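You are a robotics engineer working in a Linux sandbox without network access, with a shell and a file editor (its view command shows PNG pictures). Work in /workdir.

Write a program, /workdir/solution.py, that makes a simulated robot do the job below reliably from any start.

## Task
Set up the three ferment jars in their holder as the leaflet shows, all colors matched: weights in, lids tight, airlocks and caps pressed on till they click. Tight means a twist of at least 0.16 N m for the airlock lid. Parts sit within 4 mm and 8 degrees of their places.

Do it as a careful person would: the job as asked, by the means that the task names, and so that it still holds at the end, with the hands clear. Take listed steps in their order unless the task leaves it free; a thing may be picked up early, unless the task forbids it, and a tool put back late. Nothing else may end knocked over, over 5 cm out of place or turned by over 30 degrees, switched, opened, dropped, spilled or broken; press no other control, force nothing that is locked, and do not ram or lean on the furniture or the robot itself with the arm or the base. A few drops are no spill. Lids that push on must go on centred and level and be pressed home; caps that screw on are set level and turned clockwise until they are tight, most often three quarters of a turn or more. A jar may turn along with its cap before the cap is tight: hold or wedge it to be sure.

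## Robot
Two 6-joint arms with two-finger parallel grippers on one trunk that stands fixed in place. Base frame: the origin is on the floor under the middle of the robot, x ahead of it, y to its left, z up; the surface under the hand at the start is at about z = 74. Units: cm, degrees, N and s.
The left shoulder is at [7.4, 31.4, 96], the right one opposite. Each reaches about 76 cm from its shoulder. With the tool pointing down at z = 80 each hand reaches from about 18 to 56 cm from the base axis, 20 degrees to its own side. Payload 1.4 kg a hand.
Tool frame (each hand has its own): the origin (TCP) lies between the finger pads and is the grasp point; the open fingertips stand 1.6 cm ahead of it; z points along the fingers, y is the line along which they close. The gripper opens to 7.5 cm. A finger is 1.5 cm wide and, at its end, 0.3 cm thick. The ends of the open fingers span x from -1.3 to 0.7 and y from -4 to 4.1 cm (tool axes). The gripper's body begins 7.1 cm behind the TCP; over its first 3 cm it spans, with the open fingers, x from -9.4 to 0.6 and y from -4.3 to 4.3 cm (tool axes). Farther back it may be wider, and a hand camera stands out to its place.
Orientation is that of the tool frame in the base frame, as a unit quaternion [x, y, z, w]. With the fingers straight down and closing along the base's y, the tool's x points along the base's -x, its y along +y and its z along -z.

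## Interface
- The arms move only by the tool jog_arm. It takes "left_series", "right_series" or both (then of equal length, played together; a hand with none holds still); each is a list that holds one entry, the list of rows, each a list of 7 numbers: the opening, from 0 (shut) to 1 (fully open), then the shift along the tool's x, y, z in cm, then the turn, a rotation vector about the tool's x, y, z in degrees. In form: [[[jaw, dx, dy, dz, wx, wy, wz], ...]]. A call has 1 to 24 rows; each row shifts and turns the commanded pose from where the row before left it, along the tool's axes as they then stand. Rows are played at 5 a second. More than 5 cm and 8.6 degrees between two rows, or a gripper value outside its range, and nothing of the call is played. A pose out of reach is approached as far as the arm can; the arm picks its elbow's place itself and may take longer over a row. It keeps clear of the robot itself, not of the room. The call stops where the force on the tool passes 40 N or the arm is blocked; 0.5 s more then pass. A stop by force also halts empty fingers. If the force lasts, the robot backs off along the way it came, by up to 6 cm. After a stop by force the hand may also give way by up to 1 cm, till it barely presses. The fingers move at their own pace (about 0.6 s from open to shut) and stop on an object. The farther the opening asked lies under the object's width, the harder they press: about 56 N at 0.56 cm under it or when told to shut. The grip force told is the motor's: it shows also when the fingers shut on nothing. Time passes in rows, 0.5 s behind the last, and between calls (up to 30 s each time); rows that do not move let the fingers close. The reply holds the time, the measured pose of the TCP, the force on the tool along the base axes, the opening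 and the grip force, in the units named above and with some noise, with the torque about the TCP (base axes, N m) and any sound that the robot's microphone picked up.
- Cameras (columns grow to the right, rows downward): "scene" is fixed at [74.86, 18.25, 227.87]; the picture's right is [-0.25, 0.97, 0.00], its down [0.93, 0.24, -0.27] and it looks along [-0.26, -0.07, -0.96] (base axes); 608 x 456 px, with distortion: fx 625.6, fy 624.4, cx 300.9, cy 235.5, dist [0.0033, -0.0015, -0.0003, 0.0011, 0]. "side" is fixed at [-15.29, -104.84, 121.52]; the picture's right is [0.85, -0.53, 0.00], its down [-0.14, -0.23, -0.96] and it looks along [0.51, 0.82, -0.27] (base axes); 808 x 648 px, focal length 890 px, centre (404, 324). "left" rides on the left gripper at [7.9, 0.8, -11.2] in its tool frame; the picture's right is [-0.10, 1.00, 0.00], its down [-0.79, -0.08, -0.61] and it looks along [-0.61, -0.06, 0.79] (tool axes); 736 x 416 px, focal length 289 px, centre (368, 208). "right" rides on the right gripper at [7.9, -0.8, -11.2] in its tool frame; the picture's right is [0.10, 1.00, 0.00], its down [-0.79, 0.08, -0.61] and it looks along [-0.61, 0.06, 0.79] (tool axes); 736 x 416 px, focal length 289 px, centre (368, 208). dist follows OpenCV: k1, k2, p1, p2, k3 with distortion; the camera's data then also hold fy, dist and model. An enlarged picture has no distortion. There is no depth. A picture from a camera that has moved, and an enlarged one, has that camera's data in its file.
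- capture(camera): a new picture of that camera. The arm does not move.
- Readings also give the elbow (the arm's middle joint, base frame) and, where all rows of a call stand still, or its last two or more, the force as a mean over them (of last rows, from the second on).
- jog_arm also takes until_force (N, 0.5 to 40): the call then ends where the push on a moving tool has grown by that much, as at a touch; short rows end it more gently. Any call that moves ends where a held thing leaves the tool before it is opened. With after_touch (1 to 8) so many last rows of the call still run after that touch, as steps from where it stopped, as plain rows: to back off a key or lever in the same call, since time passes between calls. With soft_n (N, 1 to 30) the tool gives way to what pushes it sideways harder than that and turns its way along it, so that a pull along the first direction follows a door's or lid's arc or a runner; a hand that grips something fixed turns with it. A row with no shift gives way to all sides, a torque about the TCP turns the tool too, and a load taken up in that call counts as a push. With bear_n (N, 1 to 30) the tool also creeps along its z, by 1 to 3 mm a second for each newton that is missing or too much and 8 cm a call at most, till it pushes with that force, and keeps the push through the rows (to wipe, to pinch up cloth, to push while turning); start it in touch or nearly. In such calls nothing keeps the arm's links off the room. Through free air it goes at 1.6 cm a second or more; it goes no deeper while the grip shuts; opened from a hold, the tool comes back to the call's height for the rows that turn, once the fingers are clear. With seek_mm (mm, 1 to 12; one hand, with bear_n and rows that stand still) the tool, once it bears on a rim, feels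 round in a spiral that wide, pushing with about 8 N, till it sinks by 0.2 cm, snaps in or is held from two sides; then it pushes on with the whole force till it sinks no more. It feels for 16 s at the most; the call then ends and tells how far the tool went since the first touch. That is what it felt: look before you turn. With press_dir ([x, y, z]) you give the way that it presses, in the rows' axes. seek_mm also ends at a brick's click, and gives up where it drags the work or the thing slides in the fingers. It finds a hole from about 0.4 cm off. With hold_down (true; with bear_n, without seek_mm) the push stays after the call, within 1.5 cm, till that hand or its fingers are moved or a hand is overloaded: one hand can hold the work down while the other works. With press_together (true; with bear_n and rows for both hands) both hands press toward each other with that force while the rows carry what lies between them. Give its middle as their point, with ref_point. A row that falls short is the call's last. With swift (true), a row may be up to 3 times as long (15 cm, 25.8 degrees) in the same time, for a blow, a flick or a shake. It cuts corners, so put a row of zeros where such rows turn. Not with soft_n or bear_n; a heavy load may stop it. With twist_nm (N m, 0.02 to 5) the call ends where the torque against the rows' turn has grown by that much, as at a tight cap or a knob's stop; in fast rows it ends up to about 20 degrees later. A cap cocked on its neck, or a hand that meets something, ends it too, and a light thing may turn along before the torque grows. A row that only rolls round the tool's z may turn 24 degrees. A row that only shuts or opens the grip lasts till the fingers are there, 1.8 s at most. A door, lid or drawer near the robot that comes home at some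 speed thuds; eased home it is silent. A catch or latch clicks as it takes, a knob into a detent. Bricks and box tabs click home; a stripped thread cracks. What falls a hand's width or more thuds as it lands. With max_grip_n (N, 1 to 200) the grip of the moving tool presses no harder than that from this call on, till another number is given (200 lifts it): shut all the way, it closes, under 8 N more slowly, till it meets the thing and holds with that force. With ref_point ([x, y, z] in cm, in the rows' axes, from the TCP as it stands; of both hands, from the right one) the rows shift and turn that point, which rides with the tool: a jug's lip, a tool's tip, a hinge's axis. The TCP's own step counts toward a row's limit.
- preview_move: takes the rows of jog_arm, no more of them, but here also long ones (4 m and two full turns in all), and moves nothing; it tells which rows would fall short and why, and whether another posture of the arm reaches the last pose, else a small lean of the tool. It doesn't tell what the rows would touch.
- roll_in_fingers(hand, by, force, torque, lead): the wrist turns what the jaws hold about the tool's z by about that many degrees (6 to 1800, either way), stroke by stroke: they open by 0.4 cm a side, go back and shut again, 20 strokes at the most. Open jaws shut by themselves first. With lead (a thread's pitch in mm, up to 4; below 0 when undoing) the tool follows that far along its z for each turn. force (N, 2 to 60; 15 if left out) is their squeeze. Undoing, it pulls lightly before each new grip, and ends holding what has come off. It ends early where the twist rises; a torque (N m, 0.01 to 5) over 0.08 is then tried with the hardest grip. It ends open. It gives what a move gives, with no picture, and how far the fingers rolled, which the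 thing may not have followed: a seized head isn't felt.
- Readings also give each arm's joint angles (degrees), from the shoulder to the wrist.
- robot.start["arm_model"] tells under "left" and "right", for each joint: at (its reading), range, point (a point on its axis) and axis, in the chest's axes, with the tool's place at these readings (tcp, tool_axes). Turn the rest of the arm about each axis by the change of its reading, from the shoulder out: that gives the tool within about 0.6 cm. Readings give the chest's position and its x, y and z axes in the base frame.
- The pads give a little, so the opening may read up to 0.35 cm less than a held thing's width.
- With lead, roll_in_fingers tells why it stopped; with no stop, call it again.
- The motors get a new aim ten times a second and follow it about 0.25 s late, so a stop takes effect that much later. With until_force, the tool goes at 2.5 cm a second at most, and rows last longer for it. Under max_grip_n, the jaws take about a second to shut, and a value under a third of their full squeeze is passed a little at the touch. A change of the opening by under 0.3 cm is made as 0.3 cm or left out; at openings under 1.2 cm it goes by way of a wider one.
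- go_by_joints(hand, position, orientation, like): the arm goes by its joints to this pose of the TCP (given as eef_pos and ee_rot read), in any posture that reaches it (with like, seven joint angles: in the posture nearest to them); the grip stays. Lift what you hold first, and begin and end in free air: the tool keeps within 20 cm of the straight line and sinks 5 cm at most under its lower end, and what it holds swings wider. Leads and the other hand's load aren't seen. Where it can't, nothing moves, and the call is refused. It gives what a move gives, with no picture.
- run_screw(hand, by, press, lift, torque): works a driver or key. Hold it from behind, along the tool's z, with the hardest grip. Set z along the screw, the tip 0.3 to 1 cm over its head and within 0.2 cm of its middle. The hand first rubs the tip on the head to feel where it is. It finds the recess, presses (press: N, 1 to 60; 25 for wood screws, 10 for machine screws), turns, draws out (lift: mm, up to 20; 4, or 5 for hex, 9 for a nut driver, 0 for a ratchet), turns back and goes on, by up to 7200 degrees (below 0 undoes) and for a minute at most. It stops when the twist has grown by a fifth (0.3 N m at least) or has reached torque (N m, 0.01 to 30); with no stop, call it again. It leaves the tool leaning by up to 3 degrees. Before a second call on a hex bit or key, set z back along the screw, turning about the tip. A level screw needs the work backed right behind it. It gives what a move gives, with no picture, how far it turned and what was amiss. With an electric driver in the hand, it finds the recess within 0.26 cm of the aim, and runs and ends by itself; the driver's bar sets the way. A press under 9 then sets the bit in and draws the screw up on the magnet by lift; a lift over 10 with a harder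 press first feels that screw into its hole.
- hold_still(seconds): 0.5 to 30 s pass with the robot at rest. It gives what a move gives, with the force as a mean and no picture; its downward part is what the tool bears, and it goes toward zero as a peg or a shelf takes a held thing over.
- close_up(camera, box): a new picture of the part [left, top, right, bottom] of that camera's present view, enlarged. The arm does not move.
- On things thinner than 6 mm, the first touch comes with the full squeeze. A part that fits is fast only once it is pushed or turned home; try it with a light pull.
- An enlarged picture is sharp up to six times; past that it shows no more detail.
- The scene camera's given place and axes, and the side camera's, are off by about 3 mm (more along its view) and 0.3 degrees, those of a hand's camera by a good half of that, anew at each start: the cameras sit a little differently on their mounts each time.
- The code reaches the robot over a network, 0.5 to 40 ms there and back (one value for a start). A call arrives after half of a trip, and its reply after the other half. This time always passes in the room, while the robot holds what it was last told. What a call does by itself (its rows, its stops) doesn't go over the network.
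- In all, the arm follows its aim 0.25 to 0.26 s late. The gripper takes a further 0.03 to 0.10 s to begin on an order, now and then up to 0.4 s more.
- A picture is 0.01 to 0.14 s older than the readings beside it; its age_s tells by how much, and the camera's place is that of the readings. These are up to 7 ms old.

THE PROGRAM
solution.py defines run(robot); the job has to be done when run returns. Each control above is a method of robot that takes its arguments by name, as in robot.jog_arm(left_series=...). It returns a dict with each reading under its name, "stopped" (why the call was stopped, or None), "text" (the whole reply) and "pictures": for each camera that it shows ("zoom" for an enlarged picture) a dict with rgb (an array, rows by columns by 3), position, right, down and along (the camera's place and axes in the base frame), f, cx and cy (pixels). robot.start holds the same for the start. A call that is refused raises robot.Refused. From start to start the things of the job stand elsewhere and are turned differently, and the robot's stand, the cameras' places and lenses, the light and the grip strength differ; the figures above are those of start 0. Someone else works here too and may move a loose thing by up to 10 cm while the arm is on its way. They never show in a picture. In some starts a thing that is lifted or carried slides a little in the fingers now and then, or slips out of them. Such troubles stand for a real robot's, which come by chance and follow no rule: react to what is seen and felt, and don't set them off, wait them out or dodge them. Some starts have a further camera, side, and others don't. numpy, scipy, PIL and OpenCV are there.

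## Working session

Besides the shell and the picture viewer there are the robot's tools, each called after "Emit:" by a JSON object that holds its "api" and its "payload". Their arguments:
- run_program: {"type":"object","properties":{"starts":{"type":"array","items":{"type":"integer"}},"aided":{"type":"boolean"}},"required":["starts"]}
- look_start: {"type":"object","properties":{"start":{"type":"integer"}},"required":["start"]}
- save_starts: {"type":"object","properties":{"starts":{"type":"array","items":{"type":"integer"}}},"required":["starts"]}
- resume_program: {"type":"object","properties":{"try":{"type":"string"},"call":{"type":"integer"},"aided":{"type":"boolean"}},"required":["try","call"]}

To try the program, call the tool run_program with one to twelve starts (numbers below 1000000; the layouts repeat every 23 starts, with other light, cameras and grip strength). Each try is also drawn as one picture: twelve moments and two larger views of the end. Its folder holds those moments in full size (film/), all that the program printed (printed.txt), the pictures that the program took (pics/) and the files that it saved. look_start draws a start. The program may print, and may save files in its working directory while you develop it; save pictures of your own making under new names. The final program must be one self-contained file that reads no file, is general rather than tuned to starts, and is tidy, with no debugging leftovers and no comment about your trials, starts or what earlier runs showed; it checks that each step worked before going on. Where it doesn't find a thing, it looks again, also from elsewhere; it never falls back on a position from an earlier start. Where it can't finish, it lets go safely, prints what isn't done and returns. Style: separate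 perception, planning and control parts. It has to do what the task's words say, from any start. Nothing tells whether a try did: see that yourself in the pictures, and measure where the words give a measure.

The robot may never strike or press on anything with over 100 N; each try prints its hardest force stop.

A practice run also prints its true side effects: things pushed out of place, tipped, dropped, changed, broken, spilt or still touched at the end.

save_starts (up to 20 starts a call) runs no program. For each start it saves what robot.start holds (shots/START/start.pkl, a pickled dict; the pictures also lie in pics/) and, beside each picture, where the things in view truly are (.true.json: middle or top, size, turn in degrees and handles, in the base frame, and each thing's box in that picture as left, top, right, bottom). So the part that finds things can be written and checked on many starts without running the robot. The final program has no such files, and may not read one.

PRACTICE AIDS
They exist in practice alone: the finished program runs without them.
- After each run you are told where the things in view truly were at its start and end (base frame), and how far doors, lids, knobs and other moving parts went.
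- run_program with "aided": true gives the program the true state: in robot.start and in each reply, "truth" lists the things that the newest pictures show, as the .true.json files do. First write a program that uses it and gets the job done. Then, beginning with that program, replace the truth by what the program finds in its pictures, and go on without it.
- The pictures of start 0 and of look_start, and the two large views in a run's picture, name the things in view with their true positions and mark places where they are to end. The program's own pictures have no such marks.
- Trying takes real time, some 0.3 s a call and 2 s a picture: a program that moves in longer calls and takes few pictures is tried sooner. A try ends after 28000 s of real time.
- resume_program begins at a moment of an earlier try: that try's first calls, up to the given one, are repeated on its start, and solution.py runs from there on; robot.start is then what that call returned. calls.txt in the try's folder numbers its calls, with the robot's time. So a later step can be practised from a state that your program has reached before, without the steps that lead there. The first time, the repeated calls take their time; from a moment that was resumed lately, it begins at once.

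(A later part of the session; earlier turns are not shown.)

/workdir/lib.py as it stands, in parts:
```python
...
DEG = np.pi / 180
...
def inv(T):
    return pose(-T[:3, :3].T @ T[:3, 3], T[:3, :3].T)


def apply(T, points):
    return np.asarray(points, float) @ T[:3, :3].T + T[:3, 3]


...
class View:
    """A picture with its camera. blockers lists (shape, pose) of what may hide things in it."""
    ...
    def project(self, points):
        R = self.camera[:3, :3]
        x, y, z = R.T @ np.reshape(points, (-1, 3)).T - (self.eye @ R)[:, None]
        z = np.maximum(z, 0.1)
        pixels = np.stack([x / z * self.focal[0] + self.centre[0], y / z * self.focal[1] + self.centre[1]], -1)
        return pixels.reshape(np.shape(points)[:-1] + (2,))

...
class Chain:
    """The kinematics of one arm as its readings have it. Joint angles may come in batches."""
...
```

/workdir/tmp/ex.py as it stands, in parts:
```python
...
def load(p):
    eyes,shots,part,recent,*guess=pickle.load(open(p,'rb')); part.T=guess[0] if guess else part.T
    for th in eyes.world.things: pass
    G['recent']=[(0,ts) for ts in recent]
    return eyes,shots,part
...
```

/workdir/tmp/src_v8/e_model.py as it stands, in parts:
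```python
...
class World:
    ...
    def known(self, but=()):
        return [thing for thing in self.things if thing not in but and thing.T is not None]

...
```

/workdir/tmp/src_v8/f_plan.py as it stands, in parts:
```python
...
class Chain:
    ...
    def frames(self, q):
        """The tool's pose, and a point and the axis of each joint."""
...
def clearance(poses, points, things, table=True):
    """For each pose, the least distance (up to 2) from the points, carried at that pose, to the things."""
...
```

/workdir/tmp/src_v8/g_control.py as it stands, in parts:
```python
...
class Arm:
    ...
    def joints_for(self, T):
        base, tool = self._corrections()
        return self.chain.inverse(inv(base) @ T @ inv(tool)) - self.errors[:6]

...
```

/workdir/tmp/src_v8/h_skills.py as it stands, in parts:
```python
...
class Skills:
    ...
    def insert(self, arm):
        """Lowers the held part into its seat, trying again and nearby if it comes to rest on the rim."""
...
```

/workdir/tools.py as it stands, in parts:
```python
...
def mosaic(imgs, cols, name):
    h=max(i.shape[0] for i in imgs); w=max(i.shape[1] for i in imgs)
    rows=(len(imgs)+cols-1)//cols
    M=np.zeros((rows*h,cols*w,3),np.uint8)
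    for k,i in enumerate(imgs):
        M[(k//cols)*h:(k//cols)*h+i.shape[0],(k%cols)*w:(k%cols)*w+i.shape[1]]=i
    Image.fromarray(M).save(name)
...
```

```bash
cd /workdir && sed -i "s/; s\/'taken': '',? ?\/\/\"/; s\/'taken': '',? ?\/\/; s\/,? ?'hardest press of base[^']*': '[^']*'\/\/\"/" L && ./L 027_start168 591 706 | cut -c1-230 | head -70; echo ...; ./L 027_start168 834 877; grep -c "hardest press" runs/027*/dev.txt; grep -h "leant\|blocked" runs/027*/dev.txt | cut -c1-150
```

```text
[591 887s] look 247 view_seat lid x1 score 0.56 len 25 surp 2.3 [0.17 0.18 -0.24] [-0.2 -0.1 0.]
[591 887s] look 248 confirm airlock x2 score 0.55 len 39 surp 0.3 [-0.01 -0.02 -0.22] [-0.1 -0.3 -0.]
[591 887s] confirm purple airlock est [-0.01 -0.02 -0.22] lean 0.3 TRUE [0. 0. -0.02] tilt 0/0
[591 887s] CHECKPOINT green airlock
[591 887s] HOLD green airlock right h5.6 t120 at [55.96 -22.03 76.36]
[594 899s] look 249 follow_boards holder x1 score 0.54 len 97 surp 2.2 [-0.1 -0.16 0.05] [0.2 -0.1 0.1]
[595 899s] look 250 inspect airlock x1 score 0.62 len 24 surp 0.9 [0.28 -0.26 0.02] [-0.3 0.5 -1.1]
[600 904s] look 251 inspect airlock x1 score 0.70 len 23 surp 0.0 [-0.01 0.03 -0.01] [-0.1 0.1 0.1]
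[600 904s] centre_fingers green airlock shift [-0.01 0.04 -0.01] miss [-0.05 -0.13 -0.07] turn 0.6 q [13. 56. 73. 20. 89. -24.]
[601 906s] shut green airlock w 3.10 grip 33.4 est-true [-0.06 -0.37 0.09] tilt 89/90
[603 908s] SETDOWN [29. -22.35 75.61]
[605 912s] look 252 follow_boards holder x1 score 0.57 len 160 surp 1.9 [-0.01 0.13 -0.04] [0. 0.2 -0.]
[606 912s] look 253 measure_held airlock x1 score 0.62 len 21 surp 2.4 [-0.25 0.06 -0.02] [-0.5 0. -0.2]
[608 915s] lower h=-0.09 lateral [-0.28 -0.39] F [0.6 0.8 3.9]
[612 919s] look 254 inspect airlock x1 score 0.29 len 24 surp 15.7 [-1.51 -0.12 0.06] [0.2 0. -9.6]
[612 919s] look 255 inspect airlock x1 score 0.60 len 24 surp 6.0 [-1.69 -0.11 0.07] [0.5 -0. 0.2]
[612 919s] HOLD green airlock right h4.4 t52 at [27.04 -22.84 75.55]
[613 924s] ODD jog_arm {'the right forearm leant on something, up to 7 N': ''}
[615 924s] look 256 inspect airlock x1 score 0.47 len 24 surp 1.8 [-0.03 0.02 0.33] [1. 0. 0.7]
[616 926s] ODD jog_arm {'the right forearm leant on something, up to 19 N': ''}
[617 927s] ODD jog_arm {'the right forearm leant on something, up to 18 N': ''}
[618 928s] ODD jog_arm {'the right forearm leant on something, up to 29 N': ''}
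[619 929s] ODD jog_arm {'the right forearm leant on something, up to 29 N': ''}
[619 929s] PRINT green airlock: the right arm was held up
[620 930s] ODD jog_arm {'the right forearm leant on something, up to 5 N': ''}
[621 931s] ODD jog_arm {'the right forearm leant on something, up to 4 N': ''}
[623 933s] ODD jog_arm {'the right forearm leant on something, up to 5 N': ''}
[624 934s] ODD jog_arm {'the right forearm leant on something, up to 5 N': ''}
[625 936s] ODD jog_arm {'the right forearm leant on something, up to 4 N': ''}
[625 936s] HOLD green airlock right h5.6 t60 at [27.05 -22.81 75.81]
[628 938s] look 257 inspect airlock x1 score 0.52 len 22 surp 0.1 [0.06 -0.08 0.] [-1. -0. -0.4]
[629 940s] ODD jog_arm {'the right forearm leant on something, up to 6 N': ''}
[630 940s] ODD jog_arm {'the right forearm leant on something, up to 7 N': ''}
[631 941s] ODD jog_arm {'the right forearm leant on something, up to 14 N': ''}
[632 942s] ODD jog_arm {'the right forearm leant on something, up to 17 N': ''}
[633 943s] ODD jog_arm {'the right forearm leant on something, up to 18 N': ''}
[634 944s] ODD jog_arm {'the right forearm leant on something, up to 18 N': ''}
[635 944s] look 258 inspect airlock x1 score 0.54 len 22 surp 0.8 [-0.26 -0.21 -0.04] [-0.5 -0. 0.3]
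[636 945s] ODD jog_arm {'the right forearm leant on something, up to 20 N': ''}
[637 946s] ODD jog_arm {'the right forearm leant on something, up to 21 N': ''}
[638 946s] ODD jog_arm {'the right forearm leant on something, up to 22 N': ''}
[639 946s] look 259 inspect airlock x1 score 0.54 len 22 surp 0.1 [-0.02 -0.07 -0.03] [-0.2 -0. -0.3]
[640 948s] ODD jog_arm {'the right forearm leant on something, up to 22 N': ''}
[641 948s] ODD jog_arm {'the right forearm leant on something, up to 22 N': ''}
[642 949s] ODD jog_arm {'the right forearm leant on something, up to 23 N': ''}
[643 949s] look 260 inspect airlock x1 score 0.54 len 22 surp 0.2 [-0.06 -0.09 -0.08] [-0.1 0. -0.1]
[644 951s] ODD jog_arm {'the right forearm leant on something, up to 24 N': ''}
[644 951s] PRINT green airlock: the fingers stay 2.9 cm from their place on the green airlock
[644 951s] HOLD green airlock right h5.6 t52 at [26.74 -23.27 75.78]
[645 953s] ODD jog_arm {'the right forearm leant on something, up to 23 N': ''}
[647 953s] look 261 inspect airlock x1 score 0.44 len 24 surp 4.0 [0.7 0.3 0.14] [1.4 0. -0.5]
[648 955s] ODD jog_arm {'the right forearm leant on something, up to 34 N': ''}
[649 956s] ODD jog_arm {'the right forearm leant on something, up to 34 N': ''}
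[649 956s] PRINT green airlock: the right arm was held up
[650 957s] ODD jog_arm {'the right forearm leant on something, up to 10 N': ''}
[651 958s] ODD jog_arm {'the right forearm leant on something, up to 8 N': ''}
[652 959s] ODD jog_arm {'left hand out of reach, approached as far as the arm can': 'row 2 (row 2: joint 4 at its end (1 is at the shoulder); short by 0.6 cm and 0.0 degrees)', 'the right fo
[653 960s] ODD jog_arm {'the right forearm leant on something, up to 7 N': ''}
[653 960s] HOLD green airlock right h3.1 t52 at [27.4 -22.96 75.83]
[654 962s] ODD jog_arm {'the right forearm leant on something, up to 19 N': ''}
[656 962s] look 262 inspect airlock x1 score 0.43 len 23 surp 0.3 [0.05 -0.11 0.12] [0.4 0. -0.1]
[657 964s] ODD jog_arm {'the right forearm leant on something, up to 30 N': ''}
[658 965s] ODD jog_arm {'the right forearm leant on something, up to 30 N': ''}
[659 966s] ODD jog_arm {'stopped': 'stopped in row 5 (right hand): the arm was blocked (forearm on something outside); the commanded pose is now t', 'the right forearm leant on something, up
[659 966s] PRINT green airlock: stopped in row 5 (right hand): the arm was blocked (forearm on something outside); the commanded pose is now the measured one
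[660 967s] ODD jog_arm {'the right forearm leant on something, up to 5 N': ''}
[661 968s] ODD jog_arm {'the right forearm leant on something, up to 5 N': ''}
[662 970s] ODD jog_arm {'the right forearm leant on something, up to 4 N': ''}
[663 971s] ODD jog_arm {'the right forearm leant on something, up to 13 N': ''}
[664 972s] ODD jog_arm {'the right forearm leant on something, up to 13 N': ''}
...
[834 1249s] look 409 inspect cap x1 score 0.64 len 17 surp 0.1 [-0.03 0.06 0.04] [-0.2 -0.5 1.]
[834 1249s] centre_fingers purple cap shift [-0.03 0.06 0.04] miss [0. -0.14 -0.16] turn 0.3 q [11. 26. 130. 7. 123. 22.]
[835 1251s] shut purple cap w 3.78 grip 34.5 est-true [-0.21 -0.24 -0.02] tilt 92/90
[837 1253s] SETDOWN [28.81 -15. 75.32]
[839 1257s] look 410 follow_boards holder x1 score 0.62 len 92 surp 16.8 [-0.05 -0.06 0.19] [0.2 0.6 -0.3]
[840 1257s] look 411 measure_held cap x1 score 0.60 len 14 surp 2.8 [0.05 0.24 -0.01] [-0.1 -1.6 -0.]
[842 1260s] lower h=-0.10 lateral [-0.03 -0.07] F [-4. -0.7 3.4]
[846 1264s] look 412 inspect cap x1 score 0.37 len 17 surp 1.2 [0.05 0.08 -0.23] [-0. -2.2 0.]
[846 1264s] look 413 inspect cap x1 score 0.35 len 17 surp 1.2 [0.36 0.17 -0.29] [0.6 -4.4 0.3]
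[850 1274s] look 414 follow_boards holder x1 score 0.57 len 369 surp 6.2 [0.15 0.3 -0.07] [0. 0. 0.2]
[853 1280s] look 415 follow_boards parts tray x1 score 0.68 len 56 surp 1.4 [-0.15 0.02 -0.11] [0.2 0. -0.2]
[854 1280s] EXAMINED purple cap ['scene', 'right', 'left'] before est-true [-0.22 -0.25 0.92] tilt 27/180 after est-true [-0.17 -0.12 -0.14] tilt 177/180
[854 1280s] HOLD purple cap right h0.6 t142 at [28.62 -14.85 75.22]
[858 1299s] look 416 inspect cap x1 score 0.63 len 33 surp 1.8 [0. -0.04 0.31] [-1.1 1.6 0.1]
[865 1305s] look 417 inspect cap x1 score 0.58 len 33 surp 0.6 [0.01 -0.04 -0.17] [0.7 1.4 0.]
[869 1308s] look 418 inspect cap x1 score 0.60 len 33 surp 0.1 [-0.02 -0.01 -0.05] [-0.2 0.5 0.]
[873 1311s] look 419 inspect cap x1 score 0.59 len 33 surp 0.1 [-0.01 -0.01 -0.02] [-0.6 0.6 0.1]
[873 1311s] centre_fingers purple cap shift [-0.02 -0.06 -0.23] miss [0.07 0.05 0.4] turn 0.0 q [36. 65. 74. 78. 91. -7.]
[874 1312s] shut purple cap w 3.78 grip 34.0 est-true [0.22 -0.17 -0.07] tilt 176/179
[876 1314s] PRINT purple cap: there is no room to set the purple cap down
[877 1317s] PRINT purple cap: the purple cap cannot be fitted as it is held
runs/027_start160/dev.txt:0
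runs/027_start161/dev.txt:0
runs/027_start162/dev.txt:0
runs/027_start163/dev.txt:0
runs/027_start164/dev.txt:0
runs/027_start165/dev.txt:0
runs/027_start166/dev.txt:0
runs/027_start167/dev.txt:0
runs/027_start168/dev.txt:149
runs/027_start169/dev.txt:0
runs/027_start170/dev.txt:0
runs/027_start171/dev.txt:0
[613 924s] ODD jog_arm {'the right forearm leant on something, up to 7 N': ''}
[616 926s] ODD jog_arm {'the right forearm leant on something, up to 19 N': ''}
[617 927s] ODD jog_arm {'the right forearm leant on something, up to 18 N': ''}
[618 928s] ODD jog_arm {'the right forearm leant on something, up to 29 N': ''}
[619 929s] ODD jog_arm {'the right forearm leant on something, up to 29 N': ''}
[620 930s] ODD jog_arm {'the right forearm leant on something, up to 5 N': ''}
[621 931s] ODD jog_arm {'the right forearm leant on something, up to 4 N': ''}
[623 933s] ODD jog_arm {'the right forearm leant on something, up to 5 N': ''}
[624 934s] ODD jog_arm {'the right forearm leant on something, up to 5 N': ''}
[625 936s] ODD jog_arm {'the right forearm leant on something, up to 4 N': ''}
[629 940s] ODD jog_arm {'the right forearm leant on something, up to 6 N': ''}
[630 940s] ODD jog_arm {'the right forearm leant on something, up to 7 N': ''}
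[631 941s] ODD jog_arm {'the right forearm leant on something, up to 14 N': ''}
[632 942s] ODD jog_arm {'the right forearm leant on something, up to 17 N': ''}
[633 943s] ODD jog_arm {'the right forearm leant on something, up to 18 N': ''}
[634 944s] ODD jog_arm {'the right forearm leant on something, up to 18 N': ''}
[636 945s] ODD jog_arm {'the right forearm leant on something, up to 20 N': ''}
[637 946s] ODD jog_arm {'the right forearm leant on something, up to 21 N': ''}
[638 946s] ODD jog_arm {'the right forearm leant on something, up to 22 N': ''}
[640 948s] ODD jog_arm {'the right forearm leant on something, up to 22 N': ''}
[641 948s] ODD jog_arm {'the right forearm leant on something, up to 22 N': ''}
[642 949s] ODD jog_arm {'the right forearm leant on something, up to 23 N': ''}
[644 951s] ODD jog_arm {'the right forearm leant on something, up to 24 N': ''}
[645 953s] ODD jog_arm {'the right forearm leant on something, up to 23 N': ''}
[648 955s] ODD jog_arm {'the right forearm leant on something, up to 34 N': '', 'hardest press of base, trunk or arm so far': '34 N'}
[649 956s] ODD jog_arm {'the right forearm leant on something, up to 34 N': '', 'hardest press of base, trunk or arm so far': '34 N'}
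[650 957s] ODD jog_arm {'the right forearm leant on something, up to 10 N': '', 'hardest press of base, trunk or arm so far': '34 N'}
[651 958s] ODD jog_arm {'the right forearm leant on something, up to 8 N': '', 'hardest press of base, trunk or arm so far': '34 N'}
[652 959s] ODD jog_arm {'left hand out of reach, approached as far as the arm can': 'row 2 (row 2: joint 4 at its end (1 is at the shoulder); short by
[653 960s] ODD jog_arm {'the right forearm leant on something, up to 7 N': '', 'hardest press of base, trunk or arm so far': '34 N'}
[654 962s] ODD jog_arm {'the right forearm leant on something, up to 19 N': '', 'hardest press of base, trunk or arm so far': '34 N'}
[657 964s] ODD jog_arm {'the right forearm leant on something, up to 30 N': '', 'hardest press of base, trunk or arm so far': '34 N'}
[658 965s] ODD jog_arm {'the right forearm leant on something, up to 30 N': '', 'hardest press of base, trunk or arm so far': '34 N'}
[659 966s] ODD jog_arm {'stopped': 'stopped in row 5 (right hand): the arm was blocked (forearm on something outside); the commanded pose is now t', '
[659 966s] PRINT green airlock: stopped in row 5 (right hand): the arm was blocked (forearm on something outside); the commanded pose is now the measu
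[660 967s] ODD jog_arm {'the right forearm leant on something, up to 5 N': '', 'hardest press of base, trunk or arm so far': '42 N'}
[661 968s] ODD jog_arm {'the right forearm leant on something, up to 5 N': '', 'hardest press of base, trunk or arm so far': '42 N'}
[662 970s] ODD jog_arm {'the right forearm leant on something, up to 4 N': '', 'hardest press of base, trunk or arm so far': '42 N'}
[663 971s] ODD jog_arm {'the right forearm leant on something, up to 13 N': '', 'hardest press of base, trunk or arm so far': '42 N'}
[664 972s] ODD jog_arm {'the right forearm leant on something, up to 13 N': '', 'hardest press of base, trunk or arm so far': '42 N'}
[665 973s] ODD jog_arm {'the right forearm leant on something, up to 12 N': '', 'hardest press of base, trunk or arm so far': '42 N'}
```

```bash
cd /workdir && cat > tmp/q.py <<'EOF'
import sys; sys.path.insert(0,'/workdir'); sys.path.insert(0,'/workdir/tmp')
from ex import *
def looks(d):
    f=open(d+'/looks.pkl','rb')
    while True:
        try: yield pickle.load(f)
        except EOFError: return
d='runs/027_start168'
job,_=pickle.load(open(d+'/ck_591.pkl','rb')); arm=job.arms[1]
for L in looks(d):
    if 253<=L['n']<=268:
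        T=L['views'][0]['camera']@inv(arm.mount); q=arm.joints_for(T)
        print(L['n'],L['call'],L['tag'],T[:3,3],'z',T[:3,2],'q',np.round(q/DEG), 'plat %.1f'%clearance(T[None],HAND_POINTS.at(5),[],False)[0])
        if L['n'] in(256,260): print(np.round(arm.chain.frames(q)[1],1))
for t in job.world.known(): print(t,t.T[:3,3],end='; ')
EOF
python tmp/q.py; ls runs/027_start168/film;  ./L 027_start168 665 690 | cut -c1-200
```

```text
253 606 measure_held [ 29.06 -17.42  77.84] z [-0.15  0.5  -0.85] q [ 19.  20. 133.  27.  59. -71.] plat 2.0
254 612 inspect [ 29.89 -19.19  80.65] z [-0.17  0.5  -0.85] q [ 15.  16. 129.  37.  59. -77.] plat 2.0
255 612 inspect [ 29.89 -19.19  80.65] z [-0.17  0.5  -0.85] q [ 15.  16. 129.  37.  59. -77.] plat 2.0
256 615 inspect [ 27.08 -16.36  81.47] z [ 0.01 -0.59 -0.81] q [ 53.  41. 104.  64. 112. -35.] plat 2.0
[[  6.  -30.   91.9]
 [  7.2 -28.4  96. ]
 [ 17.7 -14.5 115.8]
 [ 29.    0.6  99. ]
 [ 26.8  -2.3  92.6]
 [ 26.8  -2.3  92.6]]
257 628 inspect [ 27.7  -15.86  80.25] z [-0.16 -0.48 -0.86] q [ 48.  43. 101.  65. 102. -46.] plat 2.0
258 635 inspect [ 28.51 -15.    77.93] z [ 0.05 -0.42 -0.91] q [ 51.  40. 109.  49. 108. -39.] plat 2.0
259 639 inspect [ 28.48 -15.05  77.89] z [ 0.05 -0.42 -0.91] q [ 51.  40. 109.  49. 108. -39.] plat 2.0
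260 643 inspect [ 28.39 -15.14  77.71] z [ 0.05 -0.42 -0.91] q [ 51.  40. 110.  48. 108. -39.] plat 2.0
[[  6.  -30.   91.9]
 [  7.3 -28.4  96. ]
 [ 17.9 -15.3 116.3]
 [ 29.   -1.6  98.2]
 [ 27.6  -3.4  91.2]
 [ 27.6  -3.4  91.2]]
261 647 inspect [ 26.29 -15.3   82.68] z [ 0.01 -0.63 -0.77] q [ 56.  43. 101.  70. 112. -34.] plat 1.7
262 656 inspect [ 27.05 -15.83  80.74] z [ 0.06 -0.57 -0.82] q [ 55.  41. 106.  60. 112. -37.] plat 2.0
263 669 follow_boards [ 27.95 -15.32  81.25] z [ 0.   -0.69 -0.72] q [ 48.  32. 110.  73. 119. 153.] plat 2.0
264 670 inspect [ 27.92 -15.31  81.29] z [ 0.   -0.69 -0.72] q [ 48.  32. 110.  73. 118. 153.] plat 2.0
265 673 inspect [ 27.57 -16.37  76.41] z [ 0.1  -0.72 -0.68] q [ 51.  38. 117.  61. 123. 165.] plat 0.1
266 679 follow_boards [32.56  4.66 94.13] z [-0.24 -0.65 -0.72] q [ 56.  nan  nan  nan 100.  nan] plat 2.0
267 679 follow_boards [32.56  4.64 94.14] z [-0.24 -0.65 -0.72] q [ 56.  nan  nan  nan 100.  nan] plat 2.0
268 682 follow_boards [ 35.06 -14.74  82.91] z [-0.26  0.46 -0.85] q [ 20.  26. 108.  52.  59. -91.] plat 2.0
holder [41.54  5.58 74.  ]; parts tray [ 48.85 -26.35  74.  ]; jar tray [49.53 34.74 74.  ]; leaflet [ 66.38 -35.95  74.38]; green jar [32.08  3.58 74.4 ]; purple jar [41.15  6.72 74.4 ]; orange jar [50.23  9.85 74.4 ]; weight [32.08  3.58 81.9 ]; weight [41.15  6.72 81.9 ]; weight [50.23  9.85 81.9 ]; green lid [32.08  3.58 83.9 ]; purple lid [41.15  6.72 83.9 ]; orange lid [50.23  9.85 83.9 ]; green airlock [ 55.96 -22.03  76.36]; purple airlock [41.15  6.72 85.3 ]; orange airlock [50.23  9.85 85.3 ]; green cap [ 38.39 -23.27  74.99]; purple cap [ 38.83 -32.93  74.81]; orange cap [46.54 -4.95 73.83]; 00_0s.png
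01_67s.png
02_105s.png
03_156s.png
04_218s.png
05_306s.png
06_470s.png
07_657s.png
08_857s.png
09_1003s.png
10_1175s.png
11_1320s.png
[665 973s] ODD jog_arm {'the right forearm leant on something, up to 12 N': ''}
[665 973s] HOLD green airlock left h5.6 t-45 at [27.45 -23.07 75.92]
[669 986s] look 263 follow_boards parts tray x1 score 0.67 len 50 surp 2.1 [-0.15 -0.17 -0.12] [0.1 0.1 0.4]
[670 986s] look 264 inspect airlock x1 score 0.67 len 20 surp 5.2 [0.06 0.33 -0.5] [-2.8 0.1 -1.7]
[673 990s] look 265 inspect airlock x1 score 0.65 len 16 surp 0.2 [0.05 0.01 -0.09] [0.5 -0. 0.3]
[673 990s] centre_fingers green airlock shift [0.04 0.01 -0.07] miss [0.03 0.1 0.19] turn 0.2 q [63. 43. 109. -17. 76. -26.]
[674 992s] shut green airlock w 3.07 grip 35.7 est-true [-0.02 -0.12 -0.12] tilt 91/91
[679 1003s] look 266 follow_boards holder x1 score 0.63 len 87 surp 2.4 [0.06 0.08 -0.06] [-0.2 0.1 -0.7]
[679 1003s] look 267 follow_boards parts tray x1 score 0.67 len 88 surp 0.7 [0.08 -0.02 0.03] [-0. -0.1 0.3]
[682 1011s] look 268 follow_boards holder x1 score 0.54 len 297 surp 5.6 [-0.19 0.04 -0.08] [0. 0.4 -0.2]
[682 1011s] post_spotter right
[683 1011s] look 269 view_seat lid x1 score 0.43 len 4 surp 0.5 [0.09 0.08 -0.] [-0. -0. -0.]
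[684 1011s] look 270 view_seat lid x1 score 0.64 len 16 surp 0.4 [0.01 0.2 -0.02] [0.1 -0.1 -0.]
[684 1011s] look 271 measure_held airlock x2 score 0.67 len 14 surp 0.9 [-0.02 -0.08 -0.21] [0.3 -1. -0.]
[684 1011s] line_up est [0.09 -0.28 2.48] lean 1.4 TRUE [-0.1 -0.1 2.58] tilt 2/0
[688 1015s] look 272 view_seat lid x1 score 0.40 len 4 surp 0.4 [0.03 0.09 0.] [0.1 0. -0.]
[688 1015s] look 273 view_seat lid x1 score 0.46 len 4 surp 0.2 [0.05 0.1 -0.] [0.4 -0.1 -0.]
[689 1015s] look 274 view_seat lid x1 score 0.64 len 16 surp 0.3 [0.04 0.17 -0.02] [0.1 -0.1 -0.]
[689 1015s] look 275 measure_held airlock x2 score 0.67 len 14 surp 0.0 [0. -0. -0.01] [0. -0.1 -0.]
[689 1015s] line_up est [0.04 0.07 1.55] lean 0.8 TRUE [-0.1 0.2 1.68] tilt 1/0
```

View /workdir/runs/027_start168/film.png

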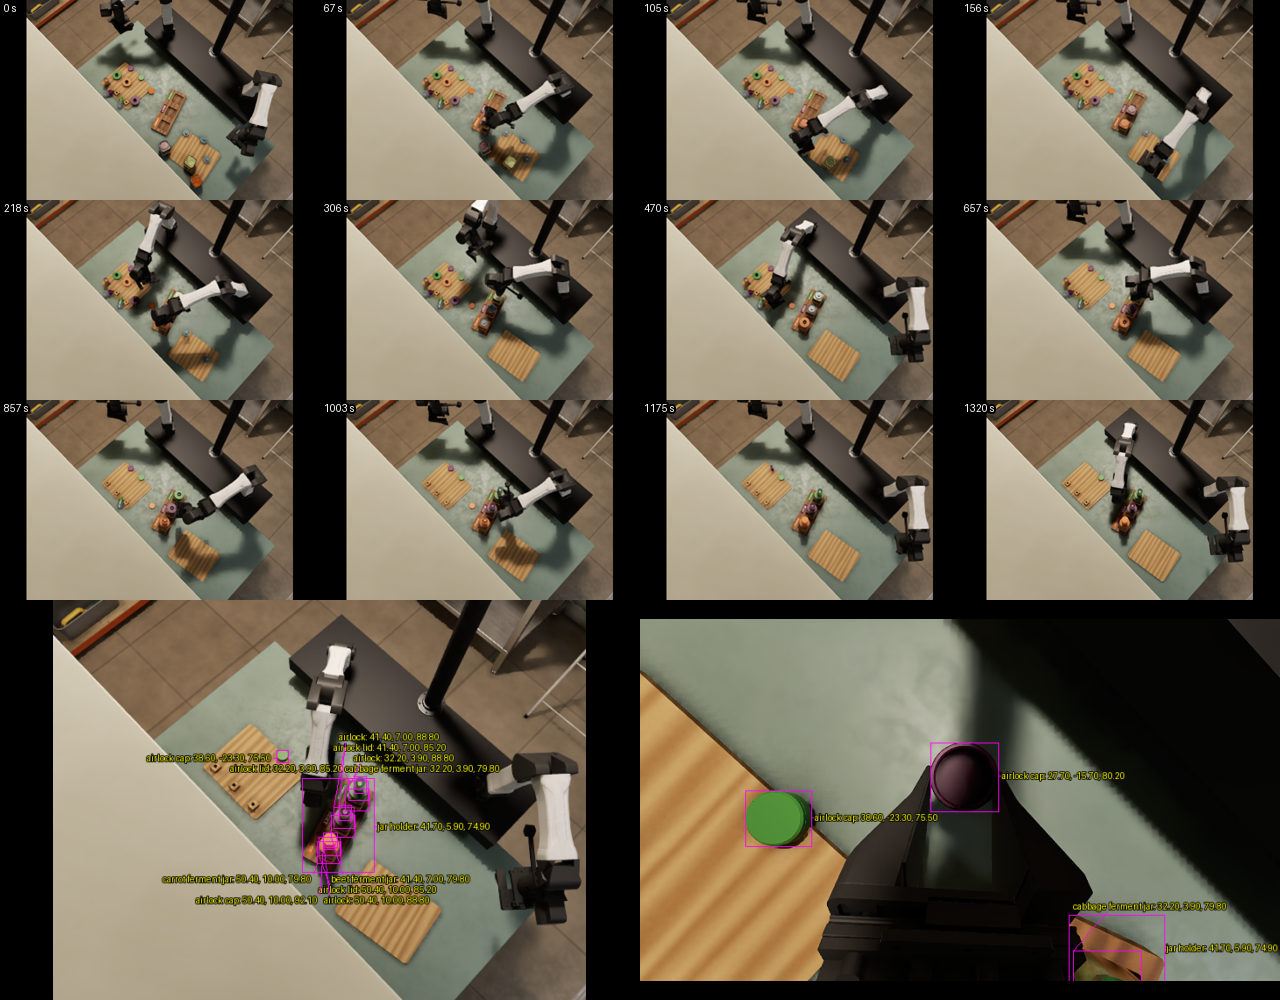

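```bash
cd /workdir && cat > tmp/q.py <<'EOF'
import sys; sys.path.insert(0,'/workdir')
from lib import *
import tools,os
ims=[]
for s in sorted(map(int,os.listdir('shots'))):
    st=tools.load(s)
    if 'side' not in st['pictures']: continue
    v=View(st['pictures']['side'])
    for name in ('right',):
        ch=Chain(st['arm_model'][name],np.array(st['chest position'])); q=np.radians(st[name+'_joint angles'])[ch.real]
        T,P,A=ch.frames(q); c=v.project(P[4]); k=4
        if not(60<c[0]<740 and 70<c[1]<580): continue
        M=np.array([[k,0,220-k*c[0]],[0,k,220-k*c[1]]]); im=cv2.warpAffine(v.rgb,M,(440,560),flags=cv2.INTER_CUBIC)
        im=np.uint8(255*(im/255.)**0.55)
        def px(p): return tuple(int(x) for x in M@np.r_[v.project(p),1])
        for d in range(-10,11,2): cv2.circle(im,px(P[4]+d*A[4]),3 if d else 5,(255,0,0) if d>0 else (0,255,255),-1)
        cv2.circle(im,px(P[3]),5,(0,255,0),-1)
        for d in range(-26,1,2): cv2.circle(im,px(apply(T,(-4.5,0,d))),2,(255,255,0),-1)
        print(s,np.round(q/DEG),P[4],A[4],P[3],apply(inv(T),P[4]))
        ims.append(im)
tools.mosaic(ims[:8],4,'tmp/a.png')
EOF
python tmp/q.py
```

```text
0 [-25.   6. 104.  71.  90. -24.] [ 33.0225654  -42.37647475 112.48371646] [-9.09236109e-01  4.16280792e-01 -1.04576138e-16] [ 33.02130707 -42.37400849 119.87809363] [-4.39880824e+00  6.90080073e-03 -1.66257921e+01]
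2 [-41.  23.  81.  76.  91. -41.] [ 34.51803024 -54.62610337 112.76795784] [-0.75697661  0.65340468 -0.00698126] [ 34.48506692 -54.59502348 120.16813955] [-4.39393186e+00 -1.88351211e-03 -1.66313114e+01]
4 [-27.   6. 103.  71.  91. -27.] [ 32.73124842 -43.72285632 112.52369851] [-0.88941095  0.45709514 -0.00349065] [ 32.70923126 -43.71440151 119.92775573] [-4.39427653e+00 -1.33279493e-03 -1.66221123e+01]
5 [-18.   7.  91.  82.  91. -18.] [ 34.71563985 -39.58811869 117.33136109] [-0.94832221  0.31730417 -0.00174533] [ 34.7048312  -39.58487448 124.73341083] [-4.40055556e+00 -4.80047026e-03 -1.66284465e+01]
6 [-27.   5. 104.  71.  91. -27.] [ 32.3547966  -43.44353484 112.41923283] [-8.91006524e-01  4.53990500e-01 -4.35184409e-17] [ 32.35563356 -43.43420604 119.81671709] [-4.40197723e+00 -1.19379221e-03 -1.66369905e+01]
7 [17. 22. 82. 76. 90. 17.] [ 41.55839949 -19.26428624 112.70350788] [-0.95731804 -0.28903136  0.00174533] [ 41.56831944 -19.25371    120.09787203] [-4.40451674e+00 -6.34165422e-03 -1.66286990e+01]
8 [20. 19. 87. 74. 90. 20.] [ 39.74628905 -17.73099497 112.70227294] [-0.93966972 -0.34201181 -0.00698126] [ 39.70092975 -17.75107235 120.1065264 ] [-4.40040609e+00  1.83434367e-03 -1.66341626e+01]
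9 [-26.   6. 104.  71.  91. -26.] [ 32.62281631 -43.09512907 112.53575514] [-0.897257    0.44150518 -0.00174533] [ 32.60972779 -43.09094407 119.92955937] [-4.40505986e+00  4.38397917e-03 -1.66282067e+01]
10 [17. 14. 93. 73. 90. 17.] [ 38.28164042 -20.18512597 112.73791672] [-0.95680775 -0.29070042 -0.00349065] [ 38.26139692 -20.18949784 120.13647447] [-4.40206839e+00 -3.74956051e-03 -1.66319256e+01]
11 [-26.   6. 103.  71.  91. -26.] [ 32.97059144 -43.20765536 112.52856665] [-0.89802621  0.4399385   0.00174533] [ 32.98886442 -43.21181106 119.92459127] [-4.40198686e+00  1.72509468e-03 -1.66223336e+01]
13 [-36.   5. 104.  71.  90. -36.] [ 29.62029746 -47.36083343 112.60430126] [-0.80592337  0.59200957 -0.00349065] [ 29.59852704 -47.34512684 120.00411108] [-4.40614759e+00  4.84966959e-04 -1.66220716e+01]
14 [-23.   6. 103.  71.  91. -23.] [ 33.51036972 -41.79095952 112.66348882] [-0.91912274  0.39393651 -0.00523596] [ 33.4725233  -41.77157811 120.06706301] [-4.40869451e+00 -3.32579785e-03 -1.66311706e+01]
17 [-32.   5.  96.  79.  90. -32.] [ 31.11225017 -45.75288484 116.05683951] [-0.84712063  0.53139777 -0.00174533] [ 31.10477093 -45.74085939 123.4572377 ] [-4.39597526e+00  4.46471752e-03 -1.66378747e+01]
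19 [-22.   6.  92.  81.  91. -22.] [ 33.79573904 -41.50922995 117.10654368] [-0.92385702  0.38267411 -0.00698126] [ 33.74456108 -41.48513165 124.50949483] [-4.40433656e+00  2.75453486e-03 -1.66302788e+01]
20 [19. 17. 89. 74. 90. 19.] [ 39.12080011 -18.78245804 112.70758476] [-0.94720451 -0.32061104 -0.00349065] [ 39.09385987 -18.79137077 120.10714062] [-4.40398518e+00  5.65093383e-03 -1.66189935e+01]
```

View /workdir/tmp/a.png

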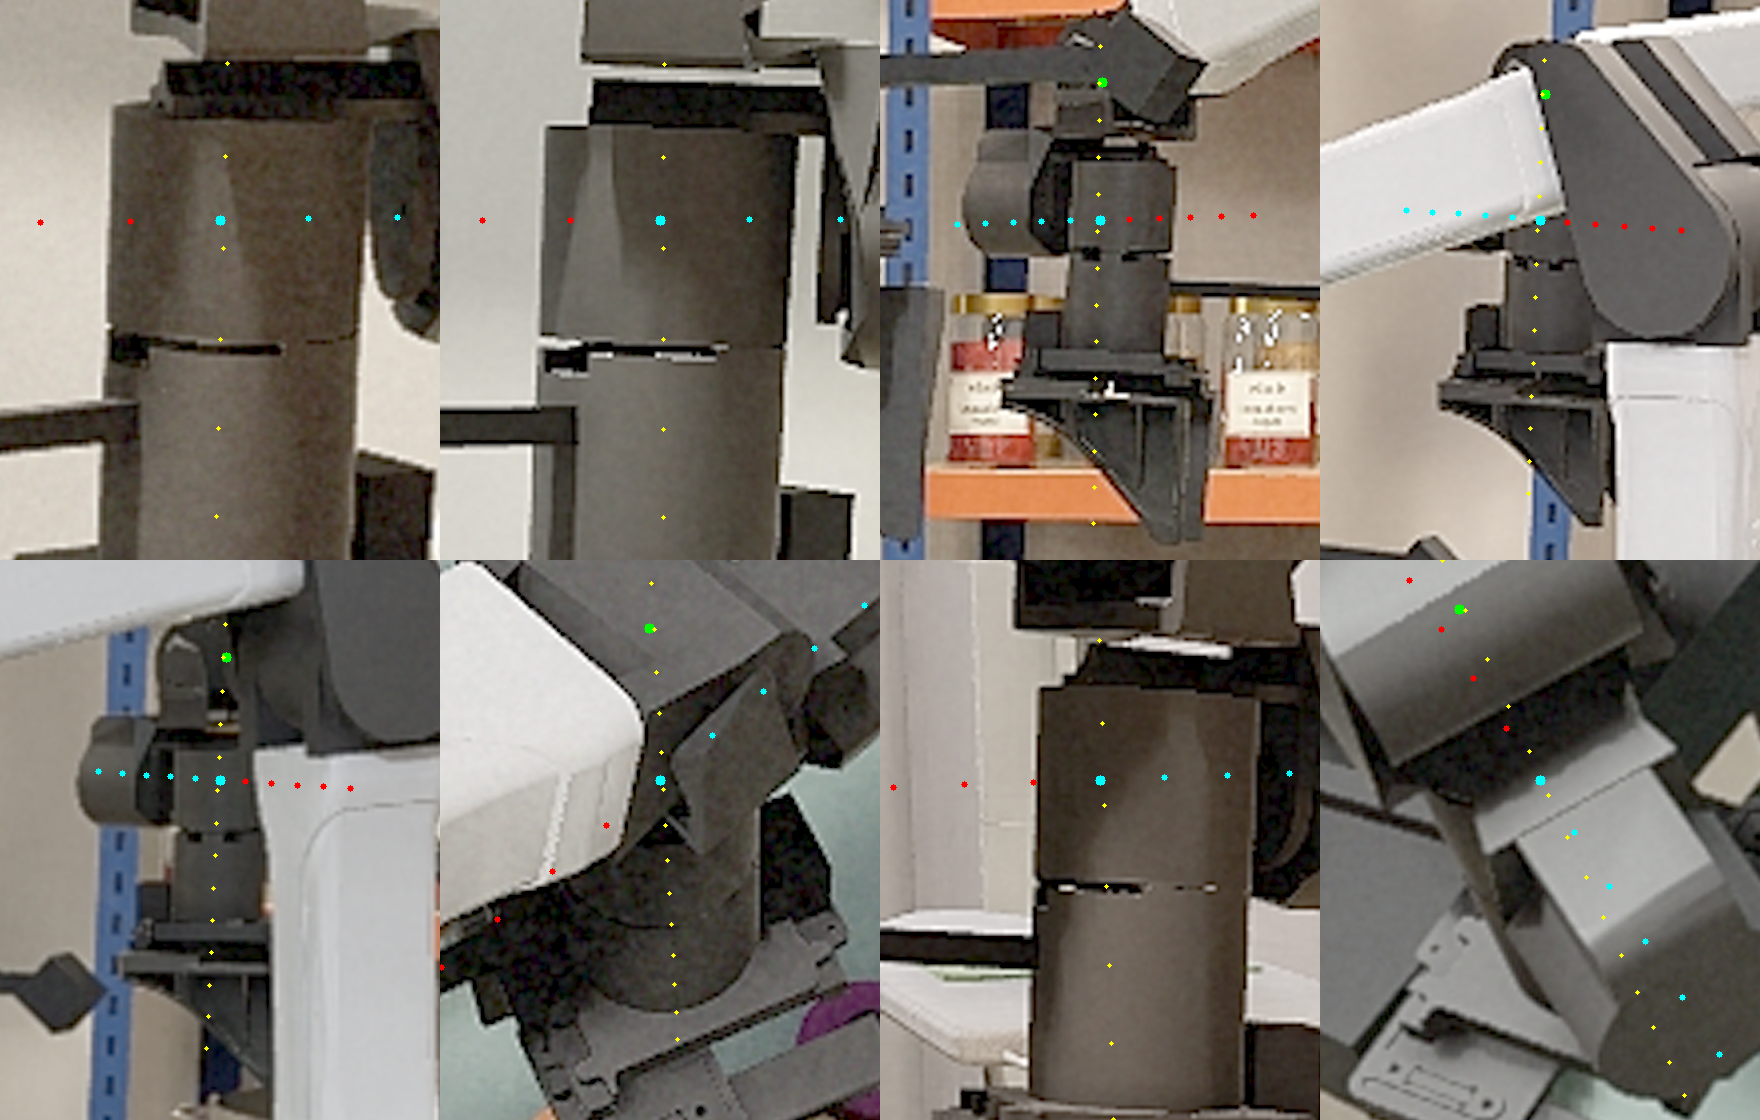

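```bash
cd /workdir && cat showlook.py | head -30; python showlook.py 027_start168 314 315 319 411 412
```

```text
import sys; sys.path.insert(0,'/workdir')
from tools import *
from lib import *
np.set_printoptions(precision=2,suppress=True,linewidth=200)
def looks(run):
    import glob
    f=open(glob.glob(f'/workdir/runs/{run}/looks.pkl')[0],'rb'); out={}
    while True:
        try: r=pickle.load(f); out[r['n']]=r
        except (EOFError,pickle.UnpicklingError): return out
def shape_of(k): return SHAPES[k] if isinstance(k,str) else gripper_shape(k)
def view_of(r,k=0):
    r=r['views'][k] if 'views' in r else r
    v=View(dict(rgb=cv2.imdecode(r['png'],1),f=r['focal'][0],cx=r['centre'][0]+.5,cy=r['centre'][1]+.5),r['camera'],[(shape_of(k),T) for k,T in r['blockers']]); return v
def body_of(r):
    g=Group([]); g.members=[(SHAPES[k],T) for k,T in r['members']]; return g
def overlay(L,ns,raw=False,k=0):
    img=None
    for n,c in zip(ns,((0,255,255),(255,255,0),(255,0,255))):
        r=L[n]; v=view_of(r,min(k,len(r.get('views',[0]))-1)); img=v.rgb.copy() if img is None else img
        if not raw: img=draw(v,[(body_of(r),r['T'])],img,c,spacing=max(0.06,3/v.scale(r['T'][:3,3])))
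    cv2.putText(img,'%s %s'%(ns,r['tag']),(4,16),0,.5,(255,255,255),1); return img
if __name__=='__main__':
    L=looks(sys.argv[1]); ims=[overlay(L,[int(x) for x in a.rstrip('rs').split('+')],'r' in a,int('s' in a)) for a in sys.argv[2:]]
    mosaic(ims,2,'/workdir/tmp/a.png')
```

View /workdir/tmp/a.png

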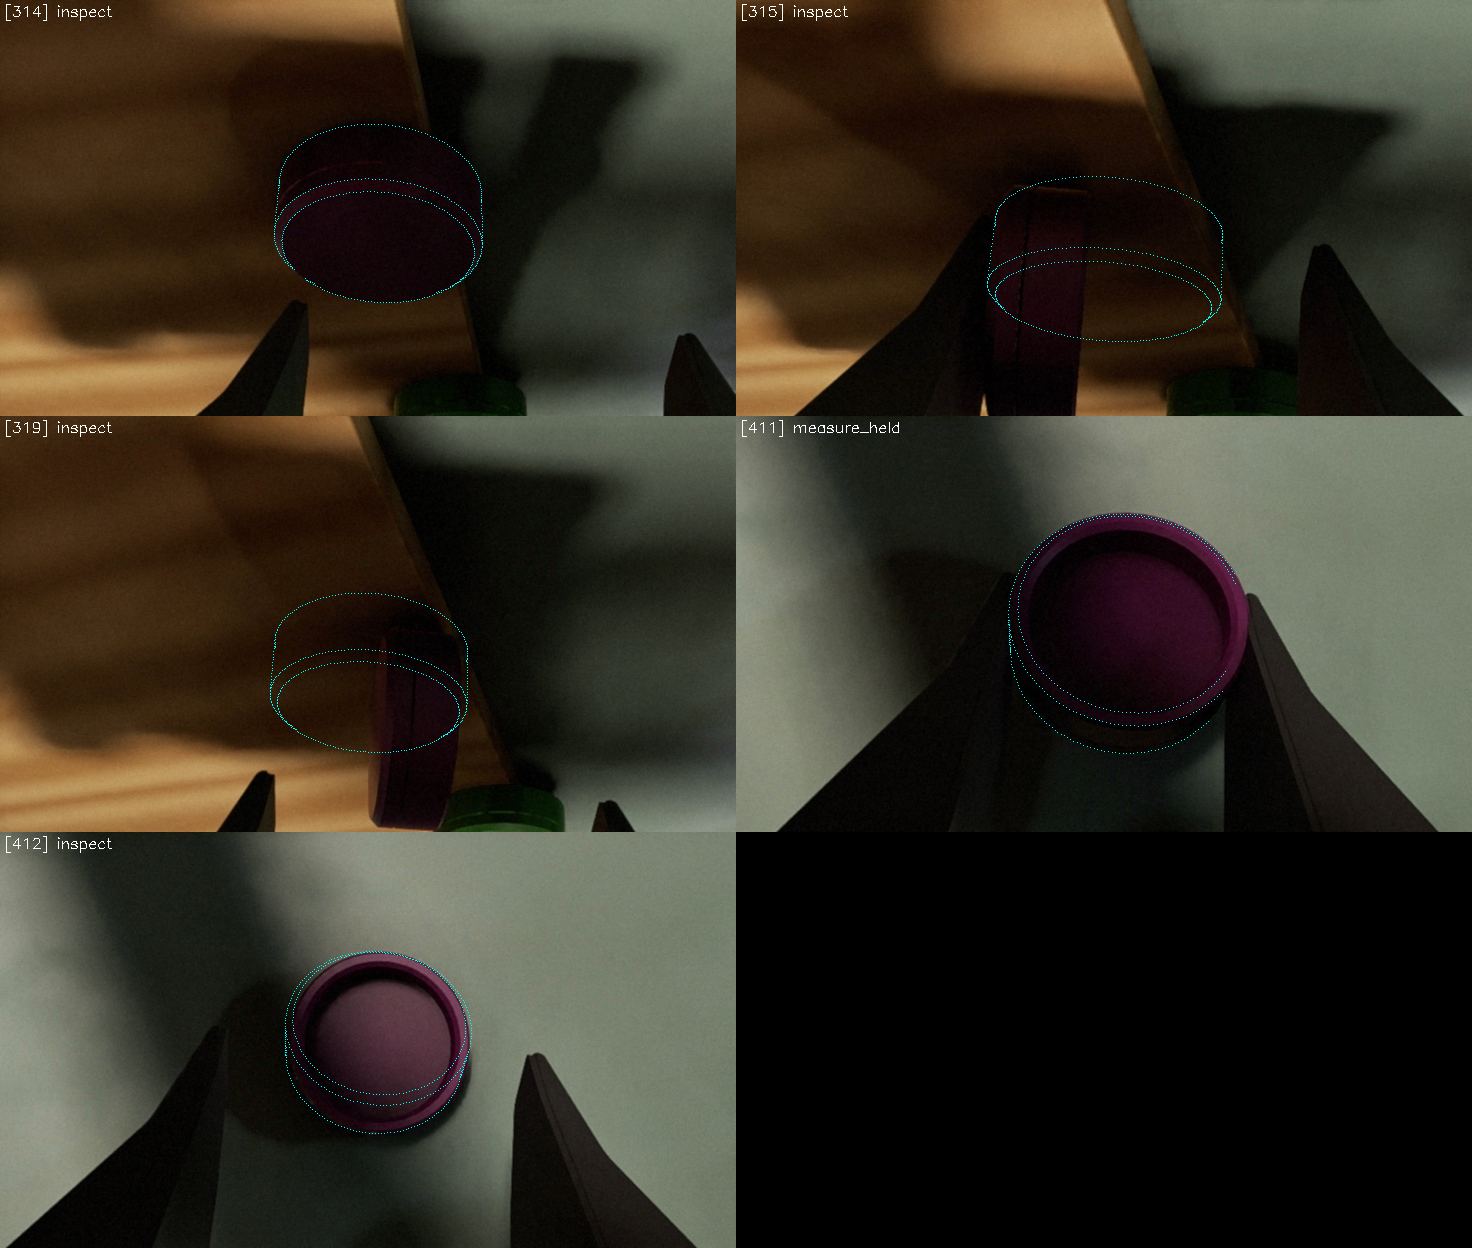

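```bash
cd /workdir && cat > tmp/q.py <<'EOF'
import sys; sys.path.insert(0,'/workdir'); sys.path.insert(0,'/workdir/tmp')
from ex import *
def looks(d):
    f=open(d+'/looks.pkl','rb')
    while True:
        try: yield pickle.load(f)
        except EOFError: return
d='runs/027_start168'
job,_=pickle.load(open(d+'/ck_759.pkl','rb')); arm=job.arms[1]
for L in looks(d):
    if L['n'] in (314,315,319):
        T=L['views'][0]['camera']@inv(arm.mount); q=arm.joints_for(T)
        print(L['n'],L['call'],'pinch',apply(T,PINCH),'y',T[:3,1],'z',T[:3,2],'cap',L['T'][:3,3],'in tool',apply(inv(T),apply(L['T'],UP)),np.round(q/DEG,1),[b[0] for b in L['views'][0]['blockers']][-2:], [t['centre'] for t in L['truth'] if 'cap' in t['name']])
EOF
python tmp/q.py; sed -n 759,772p runs/027_start168/calls.txt; ./L 027_start162 | grep -B22 -A16 -m1 "PRINT green airlock" | grep -v follow_boards
```

```text
314 763 pinch [ 37.   -33.96  78.7 ] y [-0.98  0.18  0.06] z [ 0.03  0.48 -0.88] cap [ 38.91 -33.22  74.81] in tool [ 0.49 -1.94  3.94] [-14.   26.2 116.9  43.5  62.5 -97.5] [5.1, 6.3] [[38.6, -23.3, 75.5], [39.0, -33.0, 75.5], [50.4, 10.0, 92.1]]
315 770 pinch [ 38.73 -33.    75.78] y [-0.94  0.34  0.01] z [ 0.16  0.47 -0.87] cap [ 39.33 -32.97  75.19] in tool [-0.36 -0.55  0.79] [-12.2  28.3 122.7  26.   61.4 -84.4] [5.1, 5.4] [[38.6, -23.3, 75.5], [40.3, -33.3, 76.8], [50.4, 10.0, 92.1]]
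319 777 pinch [ 37.78 -34.26  79.51] y [-0.94  0.34  0.04] z [ 0.16  0.54 -0.82] cap [ 39.36 -32.73  75.13] in tool [ 0.34 -1.1   4.88] [-17.5  23.6 119.9  37.7  56.5 -89.9] [5.1, 5.5] [[38.6, -23.3, 75.5], [38.7, -32.0, 76.7], [50.4, 10.0, 92.1]]
759 1116.4 s close_up
760 1121.5 s jog_arm
761 1124.5 s jog_arm
762 1124.5 s capture
763 1125.0 s close_up
764 1127.0 s jog_arm
765 1127.7 s jog_arm
766 1128.7 s jog_arm
767 1129.4 s jog_arm
768 1130.1 s jog_arm
769 1130.8 s jog_arm
770 1130.9 s close_up
771 1134.5 s jog_arm
772 1135.4 s jog_arm
[625 935s] look 293 measure_held airlock x2 score 0.57 len 28 surp 1.1 [0.05 0.06 -0.09] [-1.7 2.2 0.]
[625 935s] line_up est [0.11 0.07 -0.11] lean 1.0 TRUE [0.1 0.1 0.08] tilt 2/1
[627 940s] ODD jog_arm {'heard': 'snap'}
[627 940s] push 13 clicks 2 F [0.3 0.6 4.9] w 3.10 at [46.71 16.1 91.05]
[631 944s] post_spotter left
[632 944s] look 296 view_seat lid x1 score 0.46 len 18 surp 0.8 [0.1 0.07 0.04] [0.3 -0.2 -0.]
[633 944s] look 297 view_seat lid x1 score 0.57 len 19 surp 1.1 [0.14 -0.08 -0.11] [0.3 0. 0.]
[633 944s] look 298 confirm airlock x2 score 0.50 len 32 surp 0.3 [0.03 0.01 -0.18] [-1.3 -0.5 -0.]
[633 944s] confirm purple airlock est [0.03 0.01 -0.18] lean 1.4 TRUE [0. 0. -0.02] tilt 0/0
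[633 944s] CHECKPOINT green airlock
[633 944s] HOLD green airlock right h3.1 t-60 at [63.15 7.98 75.35]
[638 963s] look 301 inspect airlock x1 score 0.43 len 1 surp 1.3 [-0.27 0.29 -0.13] [0.2 0.5 -0.1]
[644 969s] look 302 inspect airlock x1 score 0.00 len 0 surp 0.0 [0. 0. 0.] [0. 0. 0.]
[644 969s] look 303 inspect airlock x1 score 0.00 len 0 surp 0.0 [0. 0. 0.] [0. 0. 0.]
[648 971s] look 304 inspect airlock x1 score 0.00 len 0 surp 0.0 [0. 0. 0.] [0. 0. 0.]
[648 971s] look 305 inspect airlock x1 score 0.00 len 0 surp 0.0 [0. 0. 0.] [0. 0. 0.]
[652 974s] look 306 inspect airlock x1 score 0.00 len 0 surp 0.0 [0. 0. 0.] [0. 0. 0.]
[652 974s] look 307 inspect airlock x1 score 0.00 len 0 surp 0.0 [0. 0. 0.] [0. 0. 0.]
[653 975s] PRINT green airlock: the fingers stay 1.2 cm from their place on the green airlock
[653 975s] HOLD green airlock right h4.4 t-75 at [62.86 8.27 75.19]
[656 981s] look 309 inspect airlock x1 score 0.35 len 7 surp 2.9 [0.37 0.26 0.18] [-1.4 -3.9 1.4]
[656 981s] look 310 inspect airlock x1 score 0.51 len 7 surp 3.1 [0.33 0.23 0.27] [-5. -9.5 0.6]
[663 988s] look 311 inspect airlock x1 score 0.00 len 0 surp 0.0 [0. 0. 0.] [0. 0. 0.]
[663 988s] look 312 inspect airlock x1 score 0.00 len 0 surp 0.0 [0. 0. 0.] [0. 0. 0.]
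[667 991s] look 313 inspect airlock x1 score 0.00 len 0 surp 0.0 [0. 0. 0.] [0. 0. 0.]
[667 991s] look 314 inspect airlock x1 score 0.00 len 0 surp 0.0 [0. 0. 0.] [0. 0. 0.]
[671 993s] look 315 inspect airlock x1 score 0.00 len 0 surp 0.0 [0. 0. 0.] [0. 0. 0.]
[671 993s] look 316 inspect airlock x1 score 0.00 len 0 surp 0.0 [0. 0. 0.] [0. 0. 0.]
[671 993s] centre_fingers green airlock shift [0. 0. 0.] miss [0.29 0.16 0.41] turn 1.0 q [29. 73. 53. 5. 70. 81.]
[672 995s] PRINT green airlock: the fingers closed to 0.0 cm on the green airlock
[675 999s] HOLD green airlock right h0.6 t-60 at [63.41 8.42 76.07]
[678 1005s] look 318 inspect airlock x1 score 0.00 len 0 surp 0.0 [-0.36 0.27 -0.26] [1.6 -5.4 14.5]
[678 1005s] look 319 inspect airlock x1 score 0.00 len 0 surp 0.0 [0.3 0.73 -0.19] [5.9 5.6 8.8]
```

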